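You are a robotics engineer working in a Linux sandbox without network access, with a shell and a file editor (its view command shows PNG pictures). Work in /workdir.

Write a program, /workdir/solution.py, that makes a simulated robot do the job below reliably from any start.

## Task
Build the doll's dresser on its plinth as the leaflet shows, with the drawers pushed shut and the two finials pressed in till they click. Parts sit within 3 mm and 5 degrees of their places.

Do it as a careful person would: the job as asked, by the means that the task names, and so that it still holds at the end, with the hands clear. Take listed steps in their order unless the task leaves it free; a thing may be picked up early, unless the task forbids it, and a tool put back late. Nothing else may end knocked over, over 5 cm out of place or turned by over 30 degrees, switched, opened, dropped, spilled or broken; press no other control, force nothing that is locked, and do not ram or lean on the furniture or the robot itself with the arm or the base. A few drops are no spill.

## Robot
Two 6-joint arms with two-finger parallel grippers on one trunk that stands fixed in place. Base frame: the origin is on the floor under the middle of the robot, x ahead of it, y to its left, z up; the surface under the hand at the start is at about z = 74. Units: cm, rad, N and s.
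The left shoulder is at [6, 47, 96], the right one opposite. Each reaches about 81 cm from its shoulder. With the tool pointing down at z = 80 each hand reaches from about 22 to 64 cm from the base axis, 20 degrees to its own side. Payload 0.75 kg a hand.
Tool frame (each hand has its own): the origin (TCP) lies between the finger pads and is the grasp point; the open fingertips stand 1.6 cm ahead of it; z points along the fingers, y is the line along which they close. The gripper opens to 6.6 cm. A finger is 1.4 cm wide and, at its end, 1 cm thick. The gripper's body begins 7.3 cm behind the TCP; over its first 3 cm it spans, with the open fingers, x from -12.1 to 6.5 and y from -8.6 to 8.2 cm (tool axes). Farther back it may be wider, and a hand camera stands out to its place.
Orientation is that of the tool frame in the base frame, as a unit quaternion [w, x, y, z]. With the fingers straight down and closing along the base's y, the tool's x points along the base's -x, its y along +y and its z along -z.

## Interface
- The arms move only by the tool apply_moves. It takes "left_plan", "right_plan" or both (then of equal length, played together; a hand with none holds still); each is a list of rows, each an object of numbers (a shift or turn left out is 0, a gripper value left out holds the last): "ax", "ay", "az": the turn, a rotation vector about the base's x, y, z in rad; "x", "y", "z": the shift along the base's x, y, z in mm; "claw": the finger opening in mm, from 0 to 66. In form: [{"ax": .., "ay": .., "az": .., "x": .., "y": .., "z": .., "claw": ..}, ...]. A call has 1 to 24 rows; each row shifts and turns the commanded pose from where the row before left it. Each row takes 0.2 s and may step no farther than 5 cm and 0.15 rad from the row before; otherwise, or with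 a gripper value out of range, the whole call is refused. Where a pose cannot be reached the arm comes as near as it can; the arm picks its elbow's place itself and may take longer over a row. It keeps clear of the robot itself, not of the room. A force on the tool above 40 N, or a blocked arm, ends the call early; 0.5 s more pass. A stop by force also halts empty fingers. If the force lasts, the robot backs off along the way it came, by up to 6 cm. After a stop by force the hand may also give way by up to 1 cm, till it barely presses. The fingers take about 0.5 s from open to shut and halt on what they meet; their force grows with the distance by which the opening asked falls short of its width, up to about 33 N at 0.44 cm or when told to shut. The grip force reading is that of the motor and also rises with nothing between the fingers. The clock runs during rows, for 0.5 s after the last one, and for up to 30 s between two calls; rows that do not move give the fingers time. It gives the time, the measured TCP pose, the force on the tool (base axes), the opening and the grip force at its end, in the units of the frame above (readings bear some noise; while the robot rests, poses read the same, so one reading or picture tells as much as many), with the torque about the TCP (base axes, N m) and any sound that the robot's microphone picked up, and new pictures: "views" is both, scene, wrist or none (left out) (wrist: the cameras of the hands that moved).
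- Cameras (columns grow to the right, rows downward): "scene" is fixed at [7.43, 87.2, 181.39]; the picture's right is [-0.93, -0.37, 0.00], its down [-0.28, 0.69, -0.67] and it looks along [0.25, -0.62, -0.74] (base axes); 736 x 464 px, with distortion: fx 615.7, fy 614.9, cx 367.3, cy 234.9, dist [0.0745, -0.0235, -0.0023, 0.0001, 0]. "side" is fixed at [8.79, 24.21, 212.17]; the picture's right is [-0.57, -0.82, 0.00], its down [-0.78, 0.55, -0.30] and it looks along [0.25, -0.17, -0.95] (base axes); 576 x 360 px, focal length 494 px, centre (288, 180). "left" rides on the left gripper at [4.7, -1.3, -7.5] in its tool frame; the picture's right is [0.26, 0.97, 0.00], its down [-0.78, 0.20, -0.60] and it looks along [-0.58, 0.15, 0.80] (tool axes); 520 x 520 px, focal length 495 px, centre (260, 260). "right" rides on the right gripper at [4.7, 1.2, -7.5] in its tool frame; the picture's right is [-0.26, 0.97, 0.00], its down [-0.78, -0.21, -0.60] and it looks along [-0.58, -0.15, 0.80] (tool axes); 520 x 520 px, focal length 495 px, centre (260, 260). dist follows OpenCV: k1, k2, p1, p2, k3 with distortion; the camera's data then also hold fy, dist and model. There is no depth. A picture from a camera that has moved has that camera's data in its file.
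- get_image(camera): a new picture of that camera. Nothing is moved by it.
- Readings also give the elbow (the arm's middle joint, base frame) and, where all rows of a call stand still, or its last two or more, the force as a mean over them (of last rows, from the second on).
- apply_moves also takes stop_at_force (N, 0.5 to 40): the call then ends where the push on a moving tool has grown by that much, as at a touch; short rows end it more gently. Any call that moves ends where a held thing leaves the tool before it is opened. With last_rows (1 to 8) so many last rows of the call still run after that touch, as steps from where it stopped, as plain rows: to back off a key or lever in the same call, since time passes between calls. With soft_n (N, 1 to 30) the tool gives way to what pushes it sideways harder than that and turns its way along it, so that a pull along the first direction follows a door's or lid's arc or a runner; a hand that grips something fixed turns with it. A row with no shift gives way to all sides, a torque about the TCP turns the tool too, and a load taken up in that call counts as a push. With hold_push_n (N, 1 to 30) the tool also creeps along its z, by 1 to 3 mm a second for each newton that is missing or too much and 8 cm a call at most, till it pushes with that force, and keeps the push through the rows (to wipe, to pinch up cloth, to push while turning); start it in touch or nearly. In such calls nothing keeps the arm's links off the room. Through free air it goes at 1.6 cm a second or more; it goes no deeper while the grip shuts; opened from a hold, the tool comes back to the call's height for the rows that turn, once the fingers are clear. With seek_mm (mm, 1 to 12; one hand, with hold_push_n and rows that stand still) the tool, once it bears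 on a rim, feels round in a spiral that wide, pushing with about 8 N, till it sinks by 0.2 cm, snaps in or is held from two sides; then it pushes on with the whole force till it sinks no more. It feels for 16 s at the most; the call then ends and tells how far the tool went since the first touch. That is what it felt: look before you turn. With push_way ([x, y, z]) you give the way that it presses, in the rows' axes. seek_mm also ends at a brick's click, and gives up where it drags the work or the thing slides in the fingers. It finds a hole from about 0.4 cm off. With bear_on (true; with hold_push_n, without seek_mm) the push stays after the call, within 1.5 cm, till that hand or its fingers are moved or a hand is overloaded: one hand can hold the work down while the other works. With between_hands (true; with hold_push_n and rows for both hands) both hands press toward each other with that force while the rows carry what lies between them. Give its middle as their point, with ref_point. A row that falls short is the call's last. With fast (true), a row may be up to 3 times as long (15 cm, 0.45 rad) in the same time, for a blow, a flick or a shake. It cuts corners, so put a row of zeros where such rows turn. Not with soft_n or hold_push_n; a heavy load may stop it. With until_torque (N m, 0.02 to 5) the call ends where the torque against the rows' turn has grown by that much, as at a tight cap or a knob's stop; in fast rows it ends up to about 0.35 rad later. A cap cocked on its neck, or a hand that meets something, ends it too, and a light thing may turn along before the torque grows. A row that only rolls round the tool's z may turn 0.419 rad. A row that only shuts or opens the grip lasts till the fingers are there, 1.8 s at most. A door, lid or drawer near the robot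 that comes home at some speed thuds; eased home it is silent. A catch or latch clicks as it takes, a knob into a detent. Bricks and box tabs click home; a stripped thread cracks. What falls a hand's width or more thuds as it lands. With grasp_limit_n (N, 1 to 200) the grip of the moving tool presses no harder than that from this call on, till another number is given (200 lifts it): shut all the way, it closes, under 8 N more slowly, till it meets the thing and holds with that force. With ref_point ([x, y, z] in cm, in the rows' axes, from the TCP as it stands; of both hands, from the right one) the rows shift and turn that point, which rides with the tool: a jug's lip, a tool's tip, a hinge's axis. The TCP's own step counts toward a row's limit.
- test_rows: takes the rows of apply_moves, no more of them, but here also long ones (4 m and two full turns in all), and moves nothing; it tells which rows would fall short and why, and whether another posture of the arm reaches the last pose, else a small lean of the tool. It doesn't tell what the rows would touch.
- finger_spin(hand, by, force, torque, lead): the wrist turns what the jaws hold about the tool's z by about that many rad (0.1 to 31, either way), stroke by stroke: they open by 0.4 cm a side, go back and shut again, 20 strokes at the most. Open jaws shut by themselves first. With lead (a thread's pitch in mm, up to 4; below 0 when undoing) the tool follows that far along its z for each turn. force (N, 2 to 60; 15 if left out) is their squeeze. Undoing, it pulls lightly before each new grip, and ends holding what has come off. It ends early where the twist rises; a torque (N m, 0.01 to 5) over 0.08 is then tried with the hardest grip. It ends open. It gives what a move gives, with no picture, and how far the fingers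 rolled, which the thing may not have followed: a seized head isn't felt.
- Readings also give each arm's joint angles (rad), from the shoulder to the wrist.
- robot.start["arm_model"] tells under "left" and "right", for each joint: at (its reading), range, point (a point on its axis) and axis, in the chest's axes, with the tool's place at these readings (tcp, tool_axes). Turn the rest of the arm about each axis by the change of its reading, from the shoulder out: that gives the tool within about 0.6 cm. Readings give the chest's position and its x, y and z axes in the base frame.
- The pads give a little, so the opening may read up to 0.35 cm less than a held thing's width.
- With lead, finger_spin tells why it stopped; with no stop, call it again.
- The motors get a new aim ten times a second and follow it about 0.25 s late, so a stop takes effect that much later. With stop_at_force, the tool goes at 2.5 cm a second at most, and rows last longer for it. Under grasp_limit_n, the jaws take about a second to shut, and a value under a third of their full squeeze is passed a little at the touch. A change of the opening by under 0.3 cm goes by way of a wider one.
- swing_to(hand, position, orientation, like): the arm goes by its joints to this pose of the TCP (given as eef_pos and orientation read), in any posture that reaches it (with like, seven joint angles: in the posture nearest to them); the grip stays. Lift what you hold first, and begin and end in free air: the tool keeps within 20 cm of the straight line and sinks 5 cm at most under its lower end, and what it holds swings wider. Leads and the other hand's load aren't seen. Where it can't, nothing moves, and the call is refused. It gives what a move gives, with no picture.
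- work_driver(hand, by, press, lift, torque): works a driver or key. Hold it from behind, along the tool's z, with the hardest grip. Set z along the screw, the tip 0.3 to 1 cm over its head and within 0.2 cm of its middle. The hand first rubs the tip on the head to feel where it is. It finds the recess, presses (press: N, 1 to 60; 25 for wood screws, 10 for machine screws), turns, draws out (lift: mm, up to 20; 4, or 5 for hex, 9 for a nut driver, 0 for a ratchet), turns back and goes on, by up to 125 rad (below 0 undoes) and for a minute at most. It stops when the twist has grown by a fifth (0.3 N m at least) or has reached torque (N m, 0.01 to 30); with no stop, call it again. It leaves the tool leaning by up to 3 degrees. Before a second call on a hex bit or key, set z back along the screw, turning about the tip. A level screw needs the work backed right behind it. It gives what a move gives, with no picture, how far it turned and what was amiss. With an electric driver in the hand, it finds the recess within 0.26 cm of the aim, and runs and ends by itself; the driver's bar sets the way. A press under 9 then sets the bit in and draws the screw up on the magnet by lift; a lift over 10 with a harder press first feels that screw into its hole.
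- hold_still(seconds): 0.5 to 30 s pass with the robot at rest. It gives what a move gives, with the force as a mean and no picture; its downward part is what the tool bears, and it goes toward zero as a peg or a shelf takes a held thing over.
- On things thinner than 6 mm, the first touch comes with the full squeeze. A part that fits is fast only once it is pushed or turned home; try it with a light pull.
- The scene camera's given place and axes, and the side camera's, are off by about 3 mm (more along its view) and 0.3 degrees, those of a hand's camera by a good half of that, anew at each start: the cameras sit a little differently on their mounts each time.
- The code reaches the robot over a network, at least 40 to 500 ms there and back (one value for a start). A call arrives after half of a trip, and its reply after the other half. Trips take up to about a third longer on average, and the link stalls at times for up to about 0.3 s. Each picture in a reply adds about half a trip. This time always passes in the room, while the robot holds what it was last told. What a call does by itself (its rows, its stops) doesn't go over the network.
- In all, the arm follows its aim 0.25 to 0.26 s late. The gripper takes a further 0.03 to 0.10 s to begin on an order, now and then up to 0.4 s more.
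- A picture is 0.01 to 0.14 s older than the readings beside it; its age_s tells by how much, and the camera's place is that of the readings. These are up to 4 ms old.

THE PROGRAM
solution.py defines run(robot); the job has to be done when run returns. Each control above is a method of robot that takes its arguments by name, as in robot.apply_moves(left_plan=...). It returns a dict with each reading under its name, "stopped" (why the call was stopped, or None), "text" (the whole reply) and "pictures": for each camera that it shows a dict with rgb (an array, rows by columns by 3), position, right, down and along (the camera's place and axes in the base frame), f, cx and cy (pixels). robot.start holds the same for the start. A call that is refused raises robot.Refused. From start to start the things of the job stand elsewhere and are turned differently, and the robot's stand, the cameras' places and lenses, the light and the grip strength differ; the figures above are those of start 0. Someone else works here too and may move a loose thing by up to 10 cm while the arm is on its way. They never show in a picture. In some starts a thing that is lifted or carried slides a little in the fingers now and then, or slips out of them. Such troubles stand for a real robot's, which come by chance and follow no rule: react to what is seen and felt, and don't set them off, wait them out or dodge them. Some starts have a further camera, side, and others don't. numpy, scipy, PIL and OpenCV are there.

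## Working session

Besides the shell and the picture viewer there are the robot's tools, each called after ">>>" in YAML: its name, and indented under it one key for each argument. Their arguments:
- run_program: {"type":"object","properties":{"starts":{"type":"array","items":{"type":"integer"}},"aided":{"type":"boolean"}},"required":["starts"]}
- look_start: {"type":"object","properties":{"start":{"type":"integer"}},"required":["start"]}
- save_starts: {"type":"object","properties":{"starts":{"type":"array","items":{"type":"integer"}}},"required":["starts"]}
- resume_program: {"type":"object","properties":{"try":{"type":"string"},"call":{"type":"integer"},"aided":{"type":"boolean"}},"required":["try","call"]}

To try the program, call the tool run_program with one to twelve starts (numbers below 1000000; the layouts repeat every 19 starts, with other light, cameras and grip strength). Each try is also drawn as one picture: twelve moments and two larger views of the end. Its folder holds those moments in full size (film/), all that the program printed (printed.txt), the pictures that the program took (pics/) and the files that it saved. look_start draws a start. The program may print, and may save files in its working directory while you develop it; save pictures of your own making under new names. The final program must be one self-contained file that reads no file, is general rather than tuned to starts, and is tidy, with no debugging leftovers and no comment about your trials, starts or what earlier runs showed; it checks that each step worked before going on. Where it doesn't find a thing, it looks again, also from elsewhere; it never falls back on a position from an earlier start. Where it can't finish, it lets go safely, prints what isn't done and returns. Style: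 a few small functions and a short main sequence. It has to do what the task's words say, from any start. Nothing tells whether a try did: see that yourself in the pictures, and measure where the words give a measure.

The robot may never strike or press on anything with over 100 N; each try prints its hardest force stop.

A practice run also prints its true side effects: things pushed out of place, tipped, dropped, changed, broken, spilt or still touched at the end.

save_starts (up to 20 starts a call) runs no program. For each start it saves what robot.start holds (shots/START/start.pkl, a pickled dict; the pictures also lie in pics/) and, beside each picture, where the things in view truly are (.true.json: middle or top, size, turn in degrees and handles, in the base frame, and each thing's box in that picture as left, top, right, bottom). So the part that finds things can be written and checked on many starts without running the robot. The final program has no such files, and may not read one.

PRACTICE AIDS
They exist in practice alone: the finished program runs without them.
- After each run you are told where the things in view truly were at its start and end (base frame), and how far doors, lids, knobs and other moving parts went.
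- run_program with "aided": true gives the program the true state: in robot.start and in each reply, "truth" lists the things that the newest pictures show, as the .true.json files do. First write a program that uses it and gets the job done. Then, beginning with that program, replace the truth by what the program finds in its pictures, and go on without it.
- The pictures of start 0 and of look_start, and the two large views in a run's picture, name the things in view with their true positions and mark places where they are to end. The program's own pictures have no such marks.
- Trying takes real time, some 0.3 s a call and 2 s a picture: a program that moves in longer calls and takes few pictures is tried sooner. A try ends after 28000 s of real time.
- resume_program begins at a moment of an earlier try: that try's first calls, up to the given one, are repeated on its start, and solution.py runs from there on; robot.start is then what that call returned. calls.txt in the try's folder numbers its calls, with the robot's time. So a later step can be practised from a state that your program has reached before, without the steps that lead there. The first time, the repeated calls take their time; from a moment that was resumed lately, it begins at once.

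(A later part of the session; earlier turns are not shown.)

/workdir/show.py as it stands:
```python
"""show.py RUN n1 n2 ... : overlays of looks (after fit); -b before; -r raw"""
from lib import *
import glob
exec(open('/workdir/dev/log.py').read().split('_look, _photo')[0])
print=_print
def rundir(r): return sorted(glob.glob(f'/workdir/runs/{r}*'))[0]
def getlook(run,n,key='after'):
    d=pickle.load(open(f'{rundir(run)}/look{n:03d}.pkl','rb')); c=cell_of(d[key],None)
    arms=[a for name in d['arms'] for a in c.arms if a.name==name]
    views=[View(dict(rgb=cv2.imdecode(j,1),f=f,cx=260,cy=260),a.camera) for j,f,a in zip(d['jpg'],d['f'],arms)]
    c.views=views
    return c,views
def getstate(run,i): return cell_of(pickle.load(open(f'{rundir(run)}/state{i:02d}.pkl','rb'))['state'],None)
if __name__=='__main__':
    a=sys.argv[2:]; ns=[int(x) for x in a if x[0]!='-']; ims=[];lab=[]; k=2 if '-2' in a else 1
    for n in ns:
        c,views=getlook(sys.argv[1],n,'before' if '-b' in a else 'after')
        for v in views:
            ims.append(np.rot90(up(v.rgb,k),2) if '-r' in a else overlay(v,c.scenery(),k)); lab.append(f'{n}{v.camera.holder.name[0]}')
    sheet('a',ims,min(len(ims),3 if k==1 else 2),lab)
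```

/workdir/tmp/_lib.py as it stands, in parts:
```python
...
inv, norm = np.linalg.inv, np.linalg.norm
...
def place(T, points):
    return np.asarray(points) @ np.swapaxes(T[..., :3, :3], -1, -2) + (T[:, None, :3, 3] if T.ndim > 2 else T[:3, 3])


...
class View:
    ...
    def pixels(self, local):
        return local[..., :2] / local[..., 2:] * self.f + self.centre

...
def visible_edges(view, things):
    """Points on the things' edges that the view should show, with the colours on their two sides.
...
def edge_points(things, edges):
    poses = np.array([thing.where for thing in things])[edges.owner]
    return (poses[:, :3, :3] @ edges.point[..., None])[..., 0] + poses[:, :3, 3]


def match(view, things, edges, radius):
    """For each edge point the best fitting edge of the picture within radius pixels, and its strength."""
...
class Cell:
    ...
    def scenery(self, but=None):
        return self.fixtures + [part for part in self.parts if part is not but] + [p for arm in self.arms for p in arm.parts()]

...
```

```bash
cd /workdir && cat tmp/t103.py && cat tmp/ml.py && cat dev/log.py && python3 tmp/t103.py 2>&1 | tail -40
```

```text
import sys,time,os,re; sys.path.insert(0,'/workdir')
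from show import *
for r in sorted(glob.glob('runs/02[0-3]_*')):
    if not os.path.exists(r+'/log.txt'): continue
    L=open(r+'/log.txt').read().split('\n'); on=None
    for l in L:
        if 'pass_gate' in l and 'MISHAP' not in l: on=l.split()[-1]
        if 'let_go' in l or 'PRINT' in l: on=None
        m=re.search(r'look(\d+) ',l)
        if on in ('2.25','4.5','1.2','2.4') and m and re.search('MISSED (cupboard|rack)',l):
            n=int(m.group(1)); d=pickle.load(open(f'{r}/look{n:03d}.pkl','rb')); name='cupboard side' if on in('2.25','4.5') else 'rack side'
            print(r[5:],n,on,re.findall(r'MISSED (?:cupboard|rack) side (\S+)',l),[(round(t['centre'][0],1),round(t['centre'][1],1),t['tilt']) for t in d['truth'] if t['name']==name and t['centre'][0]>45])
"""ml.py [-r|-2|-b] run:look[l|r] ..."""
import sys,re; sys.path.insert(0,'/workdir')
from show import *
ims=[];lab=[]; k=2 if '-2' in sys.argv else 1
for a in [x for x in sys.argv[1:] if x[0]!='-']:
    run,n=a.split(':'); which=n.lstrip('0123456789'); n=int(n.rstrip('lr'))
    c,views=getlook(run,n,'before' if '-b' in sys.argv or '-s' in sys.argv else 'after')
    if '-s' in sys.argv: c.study(views)
    for v in views:
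        if which and v.camera.holder.name[0]!=which: continue
        ims.append(np.rot90(up(v.rgb,k),2) if '-r' in sys.argv else overlay(v,c.scenery(),k)); lab.append(f'{run[-2:]}:{n}{v.camera.holder.name[0]}')
sheet('a',ims,min(len(ims),3 if k==1 else 2),lab)
import pickle, time, traceback, zlib, base64
np.set_printoptions(linewidth=220, suppress=True, precision=2)
DEV = dict(calls=0, looks=0, t=0, moves=[], truth=[])


class Spy:
    def __init__(self, robot):
        self.r, self.start, self.Refused = robot, robot.start, robot.Refused

    def __getattr__(self, name):
        if name.startswith('__') or name == 'r': raise AttributeError(name)
        def call(**k):
            reply = getattr(self.r, name)(**k)
            DEV['calls'] += 1
            DEV['t'] = reply.get('t', DEV['t'])
            if reply.get('truth'): DEV['truth'] = reply['truth']
            DEV['reply'] = reply
            if True:
                extra = [l for l in reply['text'].splitlines() if (name != 'get_image' or 'heard' in l) and not l.startswith(('left_', 'right_', 'chest', 't:', 'stops so far')) and 'joints allow' not in l]
                if extra or reply['stopped']: say('   !!', name, reply['stopped'], extra, {k: v for k, v in reply.items() if 'force' in k or 'sound' in k} if reply['stopped'] else '')
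            return reply
        return call


LOG = []


def say(*a):
    line = ' '.join(map(str, (f"[{DEV['calls']} {DEV['t']:.0f}s]", *a)))
    LOG.append(line)
    with open('log.txt', 'a') as f: f.write(line + '\n')


_print = print
def print(*a, **k):
    say('PRINT', *a)
    DEV.setdefault('printed', []).append(' '.join(map(str, a)))


def fmt(v):
    v = np.asarray(v)
    return ' '.join(f'{x * 10:+.1f}' for x in v[:3]) + ('|' + ' '.join(f'{np.degrees(x):+.1f}' for x in v[3:]) if len(v) > 3 else '')


def state_of(cell):
    robot = cell.robot
    cell.robot = None
    for a in cell.arms: a.robot = None
    ids = {id(b): i for i, b in enumerate(cell.arms)}
    def thing(t): return {k: (ids[id(v)] if k == 'holder' and v is not None else v) for k, v in t.__dict__.items()}
    out = {k: ([thing(t) for t in v] if k in ('parts', 'fixtures', 'keep_off') else v) for k, v in cell.__dict__.items() if k not in ('arms', 'views')}
    out['arms'] = [{k: (thing(v) if k == 'camera' else v) for k, v in a.__dict__.items() if k != 'other'} for a in cell.arms]
    out = pickle.dumps(out)
    cell.robot = robot
    for a in cell.arms: a.robot = robot
    return out


def cell_of(data, robot):
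    d = pickle.loads(data)
    cell = Cell.__new__(Cell)
    arms = [Arm.__new__(Arm) for _ in range(2)]
    def thing(k):
        t = Thing(k['name'], k['pose']); t.__dict__.update(k)
        if t.holder is not None: t.holder = arms[t.holder]
        for D in (ON_MAT, IN_PLACE, WOBBLY, IN_HOLDER, LET_GO, GRIPPED, ASKEW, ASTRAY):
            if t.doubt is not None and np.array_equal(D, t.doubt): t.doubt = D
        return t
    for a, k in zip(arms, d['arms']):
        a.snags = []; a.__dict__.update(k); a.camera = thing(k['camera']); a.robot = robot
    cell.__dict__.update({k: ([thing(t) for t in v] if k in ('parts', 'fixtures', 'keep_off') else v) for k, v in d.items()})
    arms[0].other, arms[1].other = arms[::-1]
    cell.arms, cell.robot, cell.setbacks, cell.views, cell.clues = arms, robot, d.get('setbacks', 0), [], d.get('clues', [])
    return cell


def true_pose(cell, part):
    names = {'worktop': 'dresser worktop', 'red drawer': 'red doll drawer', 'blue drawer': 'blue doll drawer'}
    c = [t for t in DEV['truth'] if t['name'] == names.get(part.name, part.name)]
    if not c: return ''
    kit = cell.arms[0].kit[:3, 3]
    o = np.array([54 + 5 * round((kit[0] - 54) / 5), 7.5 + 5 * round((kit[1] - 7.5) / 5), 76.5])
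    t = min(c, key=lambda t: norm(np.array(t['centre']) - o - part.where[:3, 3]))
    return f" true-est {fmt(np.array(t['centre']) - o - part.where[:3, 3])} yaw {t['yaw'] + 90:.0f} tilt {t['tilt']}"


_look, _photo, _send, _follow = Cell.look, Cell.photo, Arm.send, Arm.follow


def look(cell, *arms):
    before, tools, poses = state_of(cell), [a.where for a in arms], {id(p): p.pose for p in cell.parts}
    t0 = time.process_time()
    _look(cell, *arms)
    views = cell.views
    DEV['looks'] += 1
    pickle.dump(dict(truth=DEV['truth'], calls=DEV['calls'], before=before, after=state_of(cell), arms=[a.name for a in arms], f=[v.f for v in views],
                     jpg=[cv2.imencode('.jpg', v.rgb, [cv2.IMWRITE_JPEG_QUALITY, 95, cv2.IMWRITE_JPEG_SAMPLING_FACTOR, cv2.IMWRITE_JPEG_SAMPLING_FACTOR_444])[1] for v in views]), open(f"look{DEV['looks']:03d}.pkl", 'wb'))
    everything = cell.parts + cell.fixtures
    say(f" look{DEV['looks']}", *[f'{a.name[0]} {fmt(step_to(T, a.where))}' for a, T in zip(arms, tools)],
        f"all {sum(p.edges_found for p in everything):.0f}/{sum(p.edges_in_view for p in everything):.0f}",
        *[f'MISSED {p.name} {p.edges_found:.0f}/{p.edges_in_view:.0f}' for p in cell.parts if p.missed])
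    p = DEV.get('part')
    if p in cell.parts:
        step = DEV.get('step')
        togo = f" togo {still_to_go(cell, p, step):.2f} off {fmt(step_to(step.goal, p.where))}" if step and mates(cell, step) and norm(p.where[:3, 3] - step.goal[:3, 3]) < step.gates[0] + 2 else f" at {p.where[:3, 3]} {np.degrees(step_to(np.eye(4), p.where)[3:]).round(1)}"
        say(f"     {p.name} {p.edges_found:.0f}/{p.edges_in_view:.0f}{togo} changed {fmt(step_to(poses[id(p)], p.pose))}" + true_pose(cell, p))
        for m in cell.parts:
            if m.goal is not None and norm(m.from_home() * (1, 1, 1, 6, 6, 6)) > .17: say(f"        mate {m.name} {m.goal[:3, 3]} {m.edges_found:.0f}/{m.edges_in_view:.0f} off {fmt(m.from_home())}" + true_pose(cell, m))
    DEV['moves'].append(('look', [(a.name, a.reading, a.error, a.doubt) for a in arms]))


def follow(arm, path, force=None, opening=None, **k):
    start, trim = arm.angles, arm.trim
    _follow(arm, path, force, opening, **k)
    reply = DEV['reply']
    DEV['moves'].append(('move', arm.name, start, np.array(path), arm.order, arm.reading, arm.error, force, trim, DEV.get('phase'), reply[arm.name + '_ft_force']))
    if DEV.get('loud', 1) and DEV.get('phase') != 'travel':
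        say(f"       {arm.name[0]} move {fmt(step_to(arm.tool(start), arm.tool(path[-1]))[:3])} miss {fmt(step_to(arm.tool(path[-1]), arm.where))} F {reply[arm.name + '_ft_force']} open {arm.opening}/{reply[arm.name + '_grip_force']}", '' if force is None or not force.any() else f'push {norm(force)}')
    return reply


Cell.look, Arm.follow = look, follow


def traced(name, show=lambda *a, **k: ''):
    inner = globals()[name]
    def outer(*a, **k):
        phase, DEV['phase'] = DEV.get('phase'), name
        for x in a:
            if isinstance(x, Thing): DEV['part'] = x
        if show: say(name, show(*a, **k))
        try:
            return inner(*a, **k)
        except Mishap as e:
            say('   MISHAP in', name, e)
            raise
        finally:
            DEV['phase'] = phase
    globals()[name] = outer


def leg_text(leg):
    return f"{leg.arm.name} w{leg.width} at {place(leg.tool, PAD).round(1)} z{leg.tool[:3, 2].round(2)} cam{leg.tool[:3, 0].round(1)}"


traced('travel', None)
traced('take', lambda c, p, l, *_: f'{p.name} at {p.where[:3, 3]} {leg_text(l)}')
traced('fit_in', lambda c, p, s: f'{p.name} to {s.goal[:3, 3]}')
traced('hand_over')
traced('lay_down', lambda c, p, b, **k: f'{b.pose[:3, 3]} {b.pose[:3, :3].round(1).tolist()}')
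traced('let_go')
traced('pass_gate', lambda c, p, s, g: f'{g}')
traced('put_aside')
traced('look_down_on', lambda c, x, y: f'{x} {y}')
traced('press', lambda c, p, s, f: f'{p.name} {f}')
traced('seat')
traced('recover')
traced('inspect')
traced('view_closely', lambda c, p, b=0: f'{np.round(p, 1)} {b}')
traced('study_hold')
traced('stand_clear')
_advance, _refind, _search = advance, refind, Cell.search


def advance(cell):
    step = cell.open_steps[0]
    index = [s is step for s in STEPS].index(True)
    if index != DEV.get('index'):
        pickle.dump(dict(state=state_of(cell), calls=DEV['calls'], index=index), open(f'state{index:02d}.pkl', 'wb'))
        say(f'=== STEP {index} {step.name}')
    DEV['step'], DEV['index'] = step, index
    try:
        return _advance(cell)
    finally:
        pickle.dump(DEV['moves'], open('moves.pkl', 'wb'))


def refind(cell, part, guesses, **k):
    before = part.pose, part.edges_found, part.edges_in_view
    seen = _refind(cell, part, guesses, **k)
    if part.pose is not before[0]: say(f'     REFOUND {part.name} {before[1]:.0f}/{before[2]:.0f} -> {part.edges_found:.0f}/{part.edges_in_view:.0f} by {fmt(step_to(before[0], part.pose))}' + true_pose(cell, part))
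    return seen


def search(cell):
    lost, old = cell.lost, list(cell.parts)
    _search(cell)
    if lost: say('     search', lost, '->', [f'{p.name} {p.where[:3, 3]} {np.degrees(step_to(np.eye(4), p.where)[3:]).round()}{true_pose(cell, p)}' for p in cell.parts if p not in old], 'clues', np.round(cell.clues, 1).tolist())


Cell.search = search
_run = run


def run(robot):
    t0 = time.time()
    try:
        globals().get('dev_run', _run)(Spy(robot))
    except Exception:
        print(traceback.format_exc()[-900:])
    pickle.dump(DEV['moves'], open('moves.pkl', 'wb'))
    say('real', round(time.time() - t0), 'cpu', round(time.process_time()))
    _print(LOG[-1], 'step', DEV.get('index'), '|', ' | '.join(DEV.get('printed', []))[-500:])
020_start38 6 2.4 ['12/68'] [(55.3, 1.0, 7), (55.1, 13.5, 4)]
020_start38 7 2.4 ['12/58'] [(54.8, 1.3, 0), (54.2, 13.7, 7)]
020_start38 9 2.4 ['4/37'] [(53.8, 1.5, 8), (53.6, 13.9, 10)]
020_start38 14 2.4 ['14/43'] [(55.1, 1.3, 5), (55.1, 13.7, 5)]
020_start38 15 2.4 ['8/59'] [(54.8, 1.4, 1), (54.1, 13.8, 8)]
020_start38 23 2.4 ['12/56'] [(54.8, 1.2, 0), (54.2, 13.6, 7)]
020_start38 26 2.4 ['14/45'] [(54.8, 1.2, 1), (55.6, 13.6, 9)]
020_start38 31 2.4 ['10/58'] [(54.8, 1.5, 3), (54.2, 13.9, 8)]
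022_start57 23 2.25 ['29/119'] [(53.7, 1.0, 3), (53.8, 7.2, 3), (53.8, 13.3, 5)]
022_start57 24 2.25 ['14/104'] [(53.7, 1.0, 3), (53.7, 7.5, 0), (53.7, 13.5, 3)]
022_start60 21 2.25 ['35/114'] [(53.7, 6.3, 1), (53.7, 12.5, 1), (53.7, 18.7, 0)]
022_start60 22 2.25 ['16/76'] [(53.7, 6.3, 0), (53.7, 12.5, 0), (53.6, 18.7, 1)]
022_start60 23 2.25 ['35/108'] [(53.7, 6.3, 0), (53.7, 12.5, 1), (53.7, 18.7, 1)]
022_start60 24 2.25 ['3/69'] [(53.7, 6.2, 2), (53.6, 12.5, 0), (53.5, 18.7, 1)]
022_start60 25 2.25 ['35/111'] [(53.7, 6.1, 2), (53.7, 12.3, 2), (53.7, 18.5, 2)]
022_start60 26 2.25 ['24/72'] [(53.7, 6.3, 0), (53.7, 12.4, 0), (53.7, 18.7, 0)]
022_start60 27 2.25 ['36/106'] [(53.7, 6.3, 0), (53.7, 12.5, 0), (53.7, 18.7, 0)]
022_start66 19 2.25 ['27/86'] [(48.7, -3.6, 1), (48.7, 2.6, 0), (48.7, 8.7, 0)]
022_start72 23 2.25 ['14/91'] [(53.7, 6.3, 1), (53.8, 12.5, 2), (53.8, 18.7, 2)]
022_start72 25 2.25 ['27/82'] [(53.7, 6.4, 2), (53.7, 12.6, 2), (53.7, 18.8, 2)]
022_start75 22 2.25 ['30/130', '4/128'] [(59.1, 1.4, 5), (59.1, 7.5, 6), (59.1, 13.7, 6)]
022_start75 23 2.25 ['13/92'] [(58.7, 1.5, 3), (58.7, 7.7, 3), (58.7, 13.9, 3)]
023_start83 29 2.25 ['19/123', '10/118', '14/141'] [(54.3, -3.9, 15), (54.3, 2.3, 13), (54.2, 8.5, 8)]
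023_start83 84 2.25 ['5/30'] [(57.3, 3.9, 107), (53.7, -3.7, 0), (53.7, 8.7, 0)]
023_start84 67 4.5 ['15/42'] [(53.6, 1.3, 0), (53.6, 13.8, 2), (53.6, 7.5, 0)]
023_start85 180 1.2 ['14/56'] [(50.3, -3.7, 7)]
023_start85 182 1.2 ['14/59'] [(50.4, -3.9, 8)]
```

```bash
cd /workdir && python3 tmp/ml.py 022_start60:21 022_start60:22 022_start66:19 && grep -n "look2[0-8] " -A3 runs/022_start60/log.txt | cut -c1-200 | head -70
```

```text
102:[101 241s]  look20 l -0.2 -0.1 -0.1|-0.0 +0.1 +0.1 r +0.2 +0.1 +0.1|+0.0 -0.0 -0.0 all 726/850
103-[101 241s]      drawer shelf 260/298 togo 4.07 off -40.5 +0.8 -0.0|+0.2 +0.2 +0.0 changed -0.1 +0.0 +0.0|+0.0 +0.0 -0.0 true-est -0.0 +0.2 -0.2 yaw 0 tilt 0
104-[101 241s] pass_gate 2.25
105-[102 246s]        l move +14.5 -0.8 +1.0 miss +0.2 +0.2 -0.9|-0.0 +0.1 +0.0 F [-11.3, 5.5, 2.7] open 4.42/20.8 
--
109:[108 262s]  look21 l +0.4 +0.3 -0.2|+0.0 -0.0 +0.0 r -0.0 +0.1 +0.3|+0.0 -0.0 +0.0 all 522/661 MISSED cupboard side 35/114
110-[108 262s]      drawer shelf 120/142 togo 1.74 off -16.8 +0.3 +0.9|-0.3 -0.1 +0.5 changed +0.1 +0.0 -0.2|-0.3 -0.2 +0.1 true-est +0.3 -0.3 -0.1 yaw 0 tilt 0
111-[109 267s]        l move -11.7 +0.0 -0.0 miss +0.1 -0.6 -0.8|+0.0 +0.0 +0.3 F [12.7, -7.0, -3.6] open 4.42/20.7 
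112:[111 267s]  look22 l -0.2 -0.0 +0.3|-0.0 -0.0 -0.1 r +0.1 +0.0 -0.0|+0.0 +0.1 -0.0 all 554/678 MISSED cupboard side 16/76
113-[111 267s]      drawer shelf 176/193 togo 2.87 off -28.5 -0.7 +0.3|-0.3 -0.1 +0.7 changed -0.3 -0.1 +0.4|-0.0 +0.0 +0.0 true-est +0.0 -0.3 -0.5 yaw 1 tilt 0
114-[112 272s]        l move +2.6 +0.8 +0.3 miss +0.4 +0.4 -0.2|+0.0 -0.0 -0.1 F [-6.4, 3.9, 2.3] open 4.42/20.8 
115-[114 284s]        l move +8.1 -0.4 +0.2 miss -0.3 -0.9 +0.2|-0.1 +0.2 +0.3 F [11.7, -7.9, -3.2] open 4.42/21.0 
116:[116 284s]  look23 l +0.2 +0.0 -0.0|-0.0 +0.0 +0.1 r -0.1 -0.0 -0.1|-0.1 -0.1 +0.1 all 554/681 MISSED cupboard side 35/108
117-[116 284s]      drawer shelf 130/151 togo 1.87 off -17.6 -0.5 +0.6|-0.1 +0.2 +0.4 changed +0.2 +0.0 -0.0|-0.0 -0.0 -0.0 true-est +0.1 -0.5 +0.2 yaw 0 tilt 1
118-[117 288s]        l move -10.9 -0.0 +0.0 miss -0.7 -1.0 -0.8|-0.0 +0.0 +0.3 F [11.8, -7.1, -3.5] open 4.42/21.1 
119:[119 288s]  look24 l -0.3 -0.0 +0.2|+0.0 -0.0 -0.1 r +0.1 +0.1 +0.1|-0.0 -0.0 +0.0 all 553/679 MISSED cupboard side 3/69
120-[119 288s]      drawer shelf 186/207 togo 2.98 off -29.4 -1.6 +0.1|+0.1 +0.2 +0.6 changed -0.2 +0.0 -0.1|-0.0 +0.2 +0.0 true-est -0.1 -0.4 -0.3 yaw 1 tilt 1
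121-[119 288s]         mate cupboard side [-0.35 -6.2   4.9 ] 86/94 off +0.1 -1.1 +0.1|+1.4 -0.0 +0.5 true-est +0.4 +0.1 -0.1 yaw 0 tilt 2
122-[120 293s]        l move +3.5 +0.6 +1.1 miss +0.3 +0.5 +0.1|+0.2 -0.0 +0.1 F [-11.1, 6.4, 1.6] open 4.42/21.2 
--
124:[124 305s]  look25 l +0.4 +0.2 -0.3|-0.0 -0.0 +0.1 r -0.2 +0.0 -0.3|-0.0 +0.0 +0.0 all 537/681 MISSED cupboard side 35/111
125-[124 305s]      drawer shelf 131/153 togo 1.90 off -18.0 -1.6 +0.5|-0.3 +0.2 +0.5 changed +0.2 -0.0 +0.0|+0.0 -0.2 -0.0 true-est +0.5 -0.4 +0.3 yaw 0 tilt 0
126-[124 305s]         mate cupboard side [-0.35 -6.2   4.9 ] 96/105 off +0.1 -1.6 +0.2|+0.9 +0.4 +0.3 true-est +0.4 -0.4 -0.2 yaw 0 tilt 2
127-[124 305s]         mate cupboard side [-0.35  0.    4.9 ] 123/138 off +0.3 -1.3 +0.4|+0.9 +0.4 -0.0 true-est +0.2 -0.7 -0.4 yaw 0 tilt 2
--
130:[127 310s]  look26 l -0.1 -0.2 +0.4|-0.0 -0.0 +0.0 r -0.0 +0.0 +0.0|-0.0 +0.0 +0.0 all 596/705 MISSED cupboard side 24/72
131-[127 310s]      drawer shelf 192/210 togo 3.01 off -29.4 -3.0 +0.2|-0.1 +0.1 +0.7 changed -0.2 -0.0 +0.0|-0.1 +0.2 +0.0 true-est -0.1 -0.0 -0.4 yaw 1 tilt 0
132-[128 315s]        l move +3.6 +3.0 +0.1 miss +0.4 -0.5 +0.6|-0.1 +0.2 -0.0 F [-10.2, 6.1, 0.9] open 4.42/20.9 
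133-[129 317s]        l move -0.4 +0.5 -0.6 miss +0.1 +0.1 +0.1|+0.2 -0.1 -0.0 F [-11.4, 5.3, 1.6] open 4.42/21.8 
--
135:[133 328s]  look27 l +0.1 +0.2 -0.3|+0.0 +0.0 +0.0 r -0.0 -0.1 -0.0|-0.0 -0.0 +0.0 all 545/671 MISSED cupboard side 36/106
136-[133 328s]      drawer shelf 131/148 togo 1.83 off -17.5 -0.5 +0.4|-0.3 +0.1 +0.5 changed +0.1 +0.0 +0.1|-0.0 -0.2 +0.0 true-est -0.0 -0.5 +0.4 yaw 1 tilt 0
137-[135 342s]        l move +5.1 +0.4 +0.1 miss -0.8 -1.2 +0.0|-0.1 +0.1 +0.2 F [13.3, -8.9, -4.3] open 4.42/21.2 
138-[135 342s] let_go 
--
142:[140 348s]  look28 l -0.0 +0.3 -0.1|+0.1 +0.0 -0.0 r +0.0 +0.0 +0.2|+0.0 +0.1 -0.0 all 876/1055
143-[140 348s]      drawer shelf 145/174 togo 1.34 off -13.2 -0.6 -0.0|-0.2 -0.1 +0.3 changed +0.0 +0.6 -0.5|-0.1 -0.3 +0.1 true-est -0.3 -0.4 -0.2 yaw 0 tilt 0
144-[140 348s] press drawer shelf 0.0
145-[145 364s]  look29 l -0.5 -2.4 +0.6|-0.4 +0.2 -0.3 r +1.0 +0.1 -0.6|+0.1 -0.0 -0.3 all 824/977
```

View /workdir/tmp/a.png

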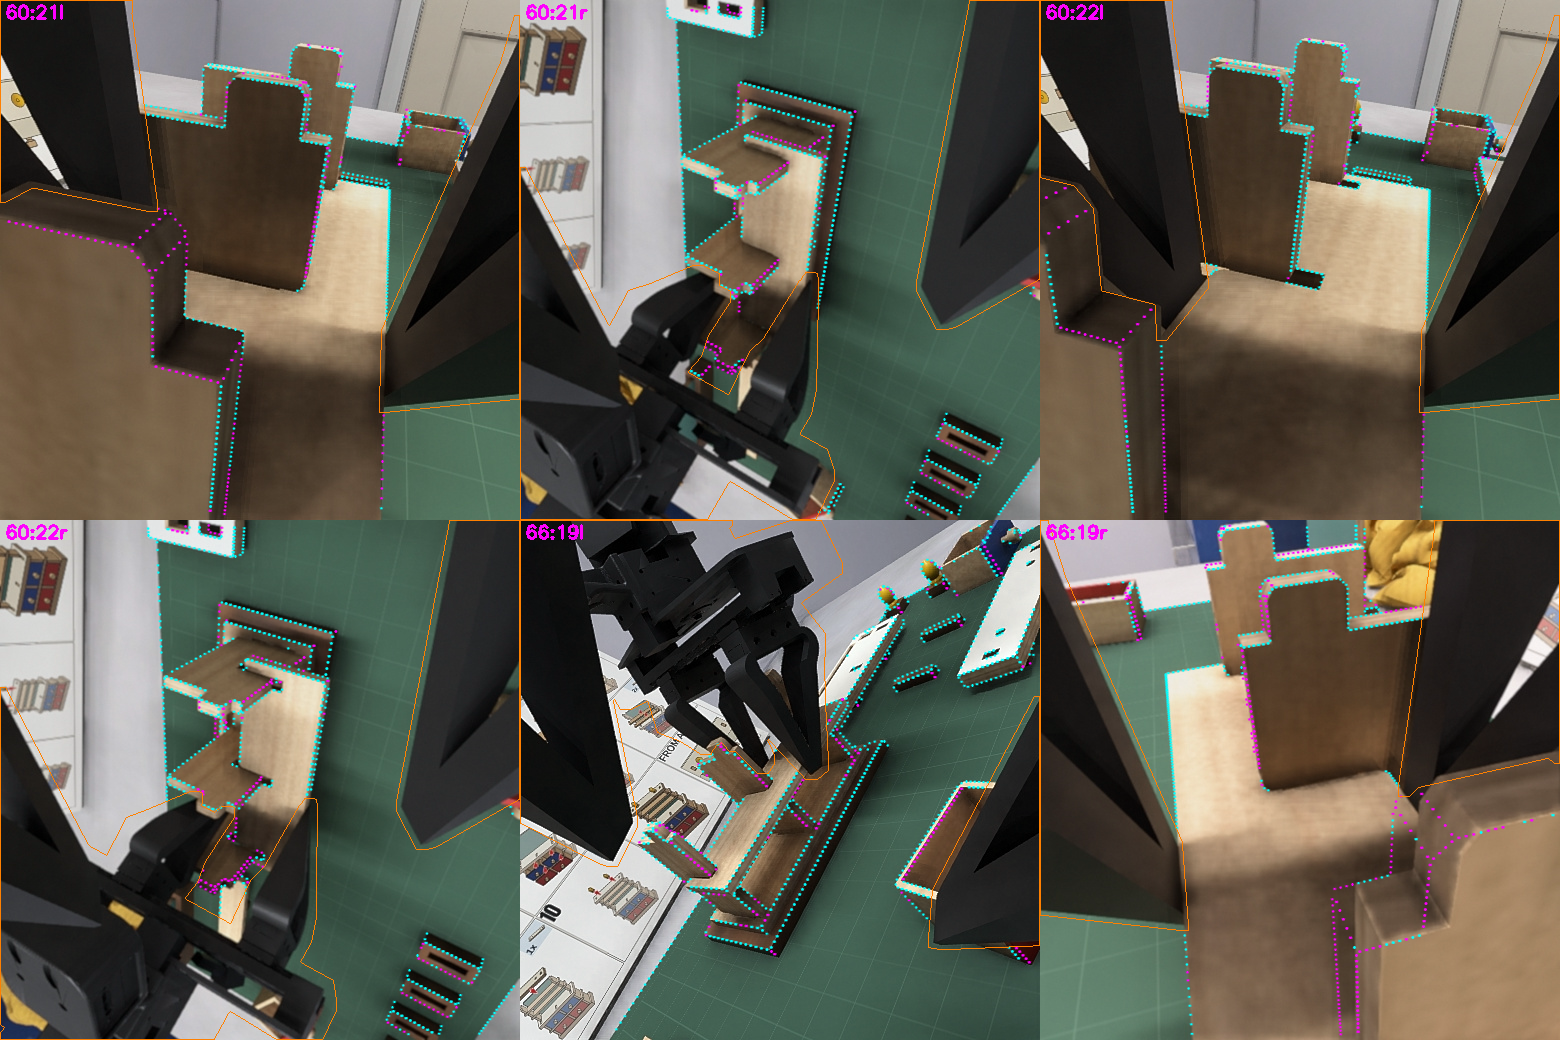

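```bash
cd /workdir && cat src/e_vision.py src/a_math.py
```

```text
# ---------------------------------------------------------------- seeing

Drawing = collections.namedtuple("Drawing", "near face colours normals patches owners hidden")
Edges = collections.namedtuple("Edges", "owner point normal tints contrast clarity width worth slack")
Fit = collections.namedtuple("Fit", "doubts edges_in_view edges_found")
HUE_FIRST = np.eye(3) - .6 / 3


def camera_pose(picture):
    axes = Rotation.from_matrix(np.array([picture[k] for k in ("right", "down", "along")]).T)
    return pose(picture["position"], axes.as_matrix())


class View:
    """A picture without distortion, and the camera (a Thing) that took it."""

    def __init__(self, picture, camera):
        self.rgb, self.camera, self.f = picture["rgb"], camera, picture["f"]
        self.centre = np.array([picture["cx"], picture["cy"]]) - .5
        if "dist" in picture:
            lens = [np.array([(self.f, 0, self.centre[0]), (0, fy, self.centre[1]), (0, 0, 1)])
                    for fy in (picture["fy"], self.f)]
            self.rgb = cv2.undistort(self.rgb, lens[0], np.array(picture["dist"]), None, lens[1])
        self.size = np.array(self.rgb.shape[1::-1])

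    def halved(self):
        rgb = cv2.resize(self.rgb, None, fx=.5, fy=.5, interpolation=cv2.INTER_AREA)
        return View(dict(rgb=rgb, f=self.f / 2, **dict(zip(("cx", "cy"), (self.centre + .5) / 2))), self.camera)

    def pixels(self, local):
        return local[..., :2] / local[..., 2:] * self.f + self.centre

    def project(self, points):
        return self.pixels(place(inv(self.camera.where), points))


def before_lens(corners, nearest=1.5):
    if corners[:, 2].min() > nearest:
        return corners
    kept = []
    for a, b in zip(corners, np.roll(corners, -1, 0)):
        kept += [a] if a[2] > nearest else []
        kept += [a + (b - a) * (nearest - a[2]) / (b[2] - a[2])] if (a[2] > nearest) != (b[2] > nearest) else []
    return np.reshape(kept, (-1, 3))


def draw(view, things):
    """Which face each pixel should show (0: none), its inverse depth, and where the robot is in the way."""
    near, face = np.zeros(view.size[::-1], np.float32), np.zeros(view.size[::-1], np.int32)
    u, v = [((np.arange(n) - c) / view.f).astype(np.float32) for n, c in zip(view.size, view.centre)]
    colours, facing, patches, owners = [np.full((1, 3), np.nan)], [np.zeros((1, 3))], [[0]], [-1]
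    for index, thing in enumerate(things):
        shape, M = thing.shape, inv(view.camera.where) @ thing.where
        normals, first = shape.normals @ M[:3, :3].T, len(owners)
        offsets = (normals * place(M, shape.anchors)).sum(1)
        colours.append(shape.colours * (.6 + .4 * shape.normals @ thing.where[2, :3]).clip(.35)[:, None])
        facing.append(normals)
        patches.append(first + shape.patches)
        owners += [index] * len(normals)
        corners = place(M, shape.starts)
        if (corners[:, :2] > corners[:, 2:] * (u[-1], v[-1])).all(0).any() or \
                (corners[:, :2] < corners[:, 2:] * (u[0], v[0])).all(0).any():
            continue
        for i in np.flatnonzero(offsets < -1e-6):
            rings = [view.pixels(r) for r in (before_lens(place(M, r)) for r in shape.rings[i]) if len(r) > 2]
            if not rings:
                continue
            (x0, y0), (x1, y1) = np.clip([rings[0].min(0), rings[0].max(0) + 2], 0, view.size).astype(int)
            if x1 > x0 and y1 > y0:
                outline = [np.round((r - (x0, y0)) * 16).astype(np.int32) for r in rings]
                inside = cv2.fillPoly(np.zeros((y1 - y0, x1 - x0), np.uint8), outline, 1, shift=4)
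                a, b, c = (normals[i] / offsets[i]).astype(np.float32)
                plane = a * u[x0:x1] + (b * v[y0:y1, None] + c)
                front = (inside > 0) & (plane > near[y0:y1, x0:x1])
                near[y0:y1, x0:x1][front], face[y0:y1, x0:x1][front] = plane[front], first + i
    owners = np.array(owners)
    robot = np.array([is_robot(thing) for thing in things] + [False])[owners][face]
    hidden = cv2.dilate(robot.astype(np.uint8), np.ones((11, 11))) > 0
    return Drawing(near, face, np.vstack(colours), np.vstack(facing), np.concatenate(patches), owners, hidden)


def is_robot(thing):
    return thing.holder is not None and thing.doubt is None


def tint(rgb):
    """Colour without brightness, as two numbers."""
    r, g, b = np.moveaxis(np.log(np.float32(rgb) + 12), -1, 0)
    return np.stack([r - g, (r + g) / 2 - b], -1)


def edge_samples(view, shape, M):
    """Points along the edges of a shape that stands at M before the camera, about 5 pixels apart,
    with the number of the edge that each lies on."""
    ends = [view.pixels(np.maximum(place(M, end), (-np.inf, -np.inf, 5))) for end in (shape.starts, shape.ends)]
    counts = np.clip(norm(ends[1] - ends[0], axis=1) / 5 + .6, 0, 150).astype(int)
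    edge = np.repeat(np.arange(len(counts)), counts)
    share = (np.arange(len(edge)) - np.repeat(np.cumsum(counts) - counts, counts) + .5) / counts[edge]
    return shape.starts[edge] + share[:, None] * (shape.ends - shape.starts)[edge], edge


def visible_edges(view, things):
    """Points on the things' edges that the view should show, with the colours on their two sides.
    Inside corners are left out, as shadows blur them."""
    drawing, found = draw(view, things), []
    patch = drawing.patches[drawing.face]
    for index, thing in enumerate(things):
        if is_robot(thing) or thing.name == "table":
            continue
        shape, M = thing.shape, inv(view.camera.where) @ thing.where
        points, edge = edge_samples(view, shape, M)
        local = place(M, points)
        at = view.pixels(np.maximum(local, (-np.inf, -np.inf, 1)))
        keep = (local[:, 2] > 2) & (at > 5).all(1) & (at < view.size - 6).all(1)
        points, edge, local, at = points[keep], edge[keep], local[keep], at[keep]
        along = unit(shape.ends - shape.starts)[edge] @ M[:3, :3].T
        normal = unit(view.pixels(local + .01 * along) - at)[:, ::-1] * (-1, 1)
        far_in, inner, outer, far_out = [tuple(np.round(at + d * normal).astype(int).T[::-1])
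                                         for d in (-2.5, -1.5, 1.5, 2.7)]
        own, beyond = shape.face_of[edge] + np.argmax(drawing.owners == index), drawing.face[outer]
        keep = (patch[inner] == drawing.patches[own]) & (patch[inner] == patch[far_in]) & ~drawing.hidden[inner]
        keep &= (patch[outer] != patch[inner]) & (patch[outer] == patch[far_out])
        keep &= ((drawing.normals[own] * local).sum(1) < 0) & (drawing.near[outer] * (local[:, 2] - .25) < 1)
        parallel = (drawing.normals[own] * drawing.normals[beyond]).sum(1) > .8
        keep &= ~parallel | (drawing.near[outer] * (local[:, 2] + .4) < 1) \
            | (norm(unit(drawing.colours[own]) - unit(drawing.colours[beyond]), axis=1) > .03)
        rays = np.c_[(np.transpose(far_out[::-1]) - view.centre) / view.f, np.ones(len(own))]
        proud = ((rays - drawing.near[far_out][:, None] * local) * drawing.normals[own]).sum(1)
        keep &= proud < 1e-5 + .1 * parallel * drawing.near[far_out]
        faces = np.c_[drawing.face[far_in], beyond]
        found.append([a[keep] for a in (np.full(len(edge), index), points, at, normal, faces, local[:, 2])])
    owner, points, at, normals, faces, depths = map(np.concatenate, zip(*found))
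    across = at[:, None, None] + np.multiply.outer((-1, 1), np.arange(3, 20))[..., None] * normals[:, None, None]
    across = np.clip(np.round(across).astype(int), 0, view.size - 1)
    widths = 3 + np.cumprod(patch[across[..., 1], across[..., 0]] == drawing.patches[faces, None], 2).sum(2).min(1)
    rays = unit(np.c_[(at - view.centre) / view.f, np.ones(len(at))])
    glancing = (drawing.normals[faces] * rays[:, None]).sum(2, keepdims=True) > -.15
    sides = np.where(glancing, np.nan, drawing.colours[faces])
    cast = (tint(view.rgb[::4, ::4]) - tint(drawing.colours)[drawing.face[::4, ::4]])[~drawing.hidden[::4, ::4]]
    tints = tint(sides) + np.nanmedian(np.vstack([cast, (0, 0)]), axis=0).clip(-.15, .15)
    contrast = np.nan_to_num(np.log((sides[:, 1] + 12) / (sides[:, 0] + 12))) @ HUE_FIRST
    hued = norm(tints[:, 0] - tints[:, 1], axis=1) > .2
    clarity = np.where(hued, 1, np.clip(2 * norm(contrast, axis=1), .12, .6))
    worth = np.where(hued, 1, np.where(drawing.owners[faces[:, 1]] == owner, .8 * clarity, .7))
    slack = 1.1 + .02 * view.f / depths
    return Edges(owner, points, normals, tints, contrast, clarity, np.where(hued, np.inf, widths), worth, slack)


def edge_points(things, edges):
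    poses = np.array([thing.where for thing in things])[edges.owner]
    return (poses[:, :3, :3] @ edges.point[..., None])[..., 0] + poses[:, :3, 3]


def match(view, things, edges, radius):
    """For each edge point the best fitting edge of the picture within radius pixels, and its strength."""
    if not len(edges.owner):
        return np.zeros((0, 2)), np.zeros(0)
    at, steps = view.project(edge_points(things, edges)), np.arange(-radius - 2.5, radius + 2.51, .5)
    grid = np.float32(at[:, None] + steps[:, None] * edges.normal[:, None])
    smooth = cv2.GaussianBlur(np.float32(view.rgb), (0, 0), max(.7, radius / 10))
    colours = cv2.remap(smooth, grid, None, cv2.INTER_LINEAR, borderMode=cv2.BORDER_REPLICATE)
    change = (colours[:, 2:] - colours[:, :-2])[:, 3:-3]
    likeness = (unit(change / (colours[:, 4:-4] + 12) @ HUE_FIRST) * unit(edges.contrast)[:, None]).sum(2)
    tints, lit, clarity = tint(colours), np.clip((colours.mean(2) - 15) / 30, 0, 1), edges.clarity[:, None]
    likeness += (likeness > 0) * (1 - likeness) * .6 * (1 - np.minimum(lit[:, :-8], lit[:, 8:]))
    strength = norm(change, axis=2) * (clarity * np.maximum(likeness, 0) ** 2 + .3 * (1 - clarity))
    leeway = .07 + .2 * np.square(edges.tints).sum(2)
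    off_colour = sum(lit[side] * np.nan_to_num(np.square(tints[side] - edges.tints[:, [k]]).sum(2) / leeway[:, [k]])
                     for k, side in enumerate((np.s_[:, :-10], np.s_[:, 10:])))
    before, here, after, offsets = strength[:, :-2], strength[:, 1:-1], strength[:, 2:], steps[5:-5]
    trust = np.maximum(np.exp(-off_colour), .1) * np.clip((here - 2) / 20, 0, 1.5)
    merit = ((here >= before) & (here > after)) * trust * np.exp(-(offsets / radius) ** 2)
    best = np.arange(len(at)), merit.argmax(1)
    between = .25 * (before - after)[best] / np.minimum((before + after - 2 * here)[best], -1e-6)
    offset = offsets[best[1]] + np.clip(between, -.5, .5)
    return at + offset[:, None] * edges.normal, (merit[best] > 0) * (edges.width >= radius) * np.minimum(trust[best], 1)


def misses_and_slopes(view, things, edges, targets, free):
    """How far in pixels each edge point lies off its match, and how that changes with each free number."""
    points, C = edge_points(things, edges), view.camera.where
    local = place(inv(C), points)
    miss = ((targets - view.pixels(local)) * edges.normal).sum(1)
    slope = np.c_[edges.normal, -(edges.normal * local[:, :2]).sum(1) / local[:, 2]] * view.f / local[:, 2:] @ C[:3, :3].T
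    columns = []
    for body in free:
        carries = np.array([body in (thing, thing.holder) for thing in things], float)[edges.owner]
        carries -= body in (view.camera, view.camera.holder)
        columns.append(carries[:, None] * np.c_[slope, np.cross(points - body.where[:3, 3], slope)] @ body.twists())
    return miss, np.hstack(columns)


def fit(views, things, free, rounds=((14, 9), (6, 4), (3,)), together=0):
    """Moves the free arms, cameras and things, within their doubts and along a step that they may take together,
    till their edges lie on the pictures'. Gives the doubts that remain and counts the edges that took part."""
    prior = inv(block_diag(*[body.doubt for body in free]) + np.outer(together, together))
    cuts = np.cumsum([len(body.doubt) for body in free])
    for radii in rounds:
        outlines = [visible_edges(view, things) for view in views]
        for radius in radii:
            matches = [match(view, things, edges, radius) for view, edges in zip(views, outlines)]
            for _ in range(3):
                weight, pull = prior.copy(), -prior @ np.concatenate([body.from_home() for body in free])
                tally = np.zeros((2, len(things)))
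                for view, edges, (targets, strength) in zip(views, outlines, matches):
                    miss, slopes = misses_and_slopes(view, things, edges, targets, free)
                    weighted = slopes.T * (strength / (1 + (miss / (radius / 5)) ** 2) / max(2, radius / 3) ** 2)
                    weight, pull = weight + weighted @ slopes, pull + weighted @ miss
                    hits, worth = (abs(miss) < edges.slack) & (strength > .05), edges.worth * slopes.any(1)
                    tally += [np.bincount(edges.owner, worth * counted, len(things)) for counted in (1, hits)]
                for body, step in zip(free, np.split(np.linalg.solve(weight, pull), cuts)):
                    body.nudge(step)
    for thing, counts in zip(things, tally.T):
        if thing in free:
            thing.edges_in_view, thing.edges_found = counts
    doubts, spans = inv(weight), np.split(np.arange(len(weight)), cuts[:-1])
    return Fit([doubts[np.ix_(span, span)] for span in spans], *tally.sum(1))


def rough_aim(view, things, body):
    """The step of body, which carries the camera, that best lays a blurred drawing on the picture."""
    def detail(rgb):
        small = np.log(cv2.resize(rgb.astype(np.float32), None, fx=.5, fy=.5, interpolation=cv2.INTER_AREA) + 20)
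        return cv2.GaussianBlur(small, (0, 0), .8) - cv2.GaussianBlur(small, (0, 0), 4)

    half, C = view.halved(), view.camera.where
    drawing = draw(half, things)
    riding = np.array([thing.holder is body for thing in things] + [False])[drawing.owners][drawing.face]
    usable = cv2.erode(np.uint8(~(drawing.hidden | riding))[::2, ::2], np.ones((5, 5)))[..., None]
    expected = detail(np.nan_to_num(drawing.colours, nan=150)[drawing.face]) * usable
    actual = cv2.copyMakeBorder(detail(half.rgb) * usable, *[20] * 4, cv2.BORDER_CONSTANT)
    twists, ahead = body.twists(), C[:3, 3] + 30 * C[:3, 2] - body.where[:3, 3]
    slide = C[:3, :2].T @ (twists[:3] + np.cross(twists[3:].T, ahead).T) * -view.f / 4 / 30
    slopes = np.vstack([slide, np.degrees(C[:3, 2] @ twists[3:])])
    doubt = slopes @ body.doubt @ slopes.T + np.eye(3) * .3
    rolls = np.linspace(-2.4, 2.4, 9) * np.sqrt(doubt[2, 2])
    changes = np.array([(x, y, roll) for roll in rolls for y in range(-20, 21) for x in range(-20, 21)])
    rolled = [cv2.warpAffine(expected, cv2.getRotationMatrix2D(tuple(half.centre / 2), roll, 1), expected.shape[1::-1])
              for roll in rolls]
    merit = np.ravel([cv2.matchTemplate(actual, drawn, cv2.TM_CCORR) for drawn in rolled])
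    merit *= np.exp(-(changes @ inv(doubt) * changes).sum(1) / 80)
    return body.doubt @ slopes.T @ inv(doubt) @ changes[merit.argmax()]

"""Builds the doll's dresser. Units: cm, rad, N. Poses are 4 x 4 matrices in the kit's frame:
origin on the mat under the plinth, x towards the dresser's back, y to the left, z up."""
import collections
import contextlib
import functools
import itertools
import re

import cv2
import numpy as np
from scipy.linalg import block_diag
from scipy.sparse.csgraph import dijkstra
from scipy.spatial.transform import Rotation

inv, norm = np.linalg.inv, np.linalg.norm
X, Y, Z = np.eye(3)
dice = np.random.default_rng(0)


class Mishap(Exception):
    """A step went otherwise than planned; it is begun again from what the cameras show."""


# ---------------------------------------------------------------- poses

def pose(at=(0, 0, 0), axes=np.eye(3)):
    T = np.zeros(np.broadcast_shapes(np.shape(at)[:-1], np.shape(axes)[:-2]) + (4, 4))
    T[..., :3, :3], T[..., :3, 3], T[..., 3, 3] = axes, at, 1
    return T


def shift(x=0, y=0, z=0):
    return pose((x, y, z))


def rotation(axis, angle):
    cross, angle = np.cross(np.eye(3), axis), np.asarray(angle)[..., None, None]
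    return np.eye(3) + np.sin(angle) * cross + (1 - np.cos(angle)) * (cross @ cross)


def turn(axis, degrees):
    return pose(axes=rotation(axis, np.radians(degrees)))


def moved(T, step):
    """T shifted by step[:3] and turned about its own origin by the rotation vector step[3:]."""
    return pose(T[..., :3, 3] + step[..., :3], Rotation.from_rotvec(step[..., 3:]).as_matrix() @ T[..., :3, :3])


def step_to(A, B):
    """The step for which moved(A, step) is B."""
    return np.r_[B[:3, 3] - A[:3, 3], Rotation.from_matrix(B[:3, :3] @ A[:3, :3].T).as_rotvec()]


def place(T, points):
    return np.asarray(points) @ np.swapaxes(T[..., :3, :3], -1, -2) + (T[:, None, :3, 3] if T.ndim > 2 else T[:3, 3])


def unit(v):
    return v / np.maximum(norm(v, axis=-1, keepdims=True), 1e-9)


def spread(*sigmas):
    return np.diag(np.square(sigmas, dtype=float))


def lots(weights, count):
    """So many random indices, each about as often as its weight asks for."""
    sums = np.cumsum(weights, dtype=float)
    return np.searchsorted(sums, (np.arange(count) + dice.random(count)) / count * sums[-1])
```

```bash
cd /workdir && cat > tmp/t104.py <<'EOF'
import sys,time,os,re; sys.path.insert(0,'/workdir')
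from show import *
for r,n in [('022_start60',21),('022_start60',22),('022_start60',24),('022_start66',19),('022_start72',23),('022_start57',23),('022_start57',24),('022_start75',22),('022_start75',23),('023_start83',29)]:
    c,views=getlook(r,n,'after'); things=c.scenery()
    print(r,n)
    for i,t in enumerate(things):
        if t.name=='cupboard side':
            s=''
            for v in views:
                e=visible_edges(v,things); tg,st=match(v,things,e,3)
                loc=place(inv(v.camera.where),edge_points(things,e)); miss=((tg-v.pixels(loc))*e.normal).sum(1)
                k=e.owner==i; hit=(abs(miss)<e.slack)&(st>.05)
                s+=f"  {v.camera.holder.name[0]} {(e.worth*hit)[k].sum():4.0f}/{e.worth[k].sum():4.0f} d {np.percentile(loc[k,2],[10,90]).round(1) if k.any() else ''}"
            print('   ',t.goal[1,3],s)
EOF
python3 tmp/t104.py
```

```text
022_start60 21
    -6.2   l   46/  50 d [13.9 15.2]  r   55/  62 d [22.8 27.2]
    0.0   l   91/ 100 d [8.4 9.8]  r   35/  41 d [26.5 29.7]
    6.2   l   32/  93 d [3.1 4.3]  r    1/  21 d [30.2 31.6]
022_start60 22
    -6.2   l   35/  39 d [13.9 15.4]  r   53/  62 d [22.8 27.1]
    0.0   l   82/  88 d [ 8.6 10.2]  r   35/  40 d [26.9 30.5]
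    6.2   l   11/  54 d [3.5 4.9]  r    4/  22 d [30.2 32.8]
022_start60 24
    -6.2   l   34/  37 d [14.1 15.5]  r   56/  63 d [22.8 27. ]
    0.0   l   77/  85 d [ 8.5 10.1]  r   38/  43 d [27.  30.7]
    6.2   l    0/  47 d [3.5 4.9]  r    2/  23 d [30.4 33.6]
022_start66 19
    -6.2   l    7/   8 d [32.6 33.3]  r   18/  78 d [3.1 4.5]
    0.0   l   25/  28 d [28.1 31.9]  r   83/  96 d [8.1 9.5]
    6.2   l   40/  53 d [25.1 29. ]  r   59/  75 d [13.  14.5]
022_start72 23
    -6.2   l   51/  62 d [13.6 15.1]  r   62/  76 d [16.6 17.6]
    0.0   l   94/  96 d [ 8.7 10.4]  r    1/   1 d [22.8 22.8]
    6.2   l   13/  85 d [3.8 5.9]  r    1/   5 d [28.6 28.7]
022_start57 23
    -6.2   l   36/  36 d [14.  16.1]  r   37/  44 d [30.6 34.8]
    0.0   l   76/  80 d [ 9.4 11.2]  r   27/  30 d [33.5 37.3]
    6.2   l   28/ 114 d [5.2 7. ]  r    4/   6 d [38.3 38.8]
022_start57 24
    -6.2   l   29/  33 d [14.  16.4]  r   35/  42 d [30.5 34.9]
    0.0   l   71/  80 d [ 9.2 11.9]  r   28/  31 d [33.6 37.6]
    6.2   l   10/ 100 d [5.1 8.1]  r    3/   4 d [38.4 38.9]
022_start75 22
    -6.2   l   32/  82 d [13.8 15.3]  r   23/  62 d [21.7 25.2]
    0.0   l   19/  77 d [ 8.8 10. ]  r   12/  46 d [26.  28.1]
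    6.2   l    5/  97 d [3.8 4.9]  r    0/  28 d [30.3 31.5]
022_start75 23
    -6.2   l   75/  77 d [13.8 15.2]  r   57/  67 d [22.  25.3]
    0.0   l   73/  75 d [ 8.8 10.5]  r   38/  44 d [26.3 29.3]
    6.2   l    4/  69 d [4.2 6.2]  r    7/  26 d [30.3 31.9]
023_start83 29
    -6.2   l   13/  84 d [14.4 15.9]  r    5/  44 d [31.1 35. ]
    0.0   l    4/  84 d [10.1 11.5]  r    5/  34 d [33.7 37.4]
    6.2   l   14/ 122 d [5.3 6.6]  r    2/  12 d [38.3 41.2]
```

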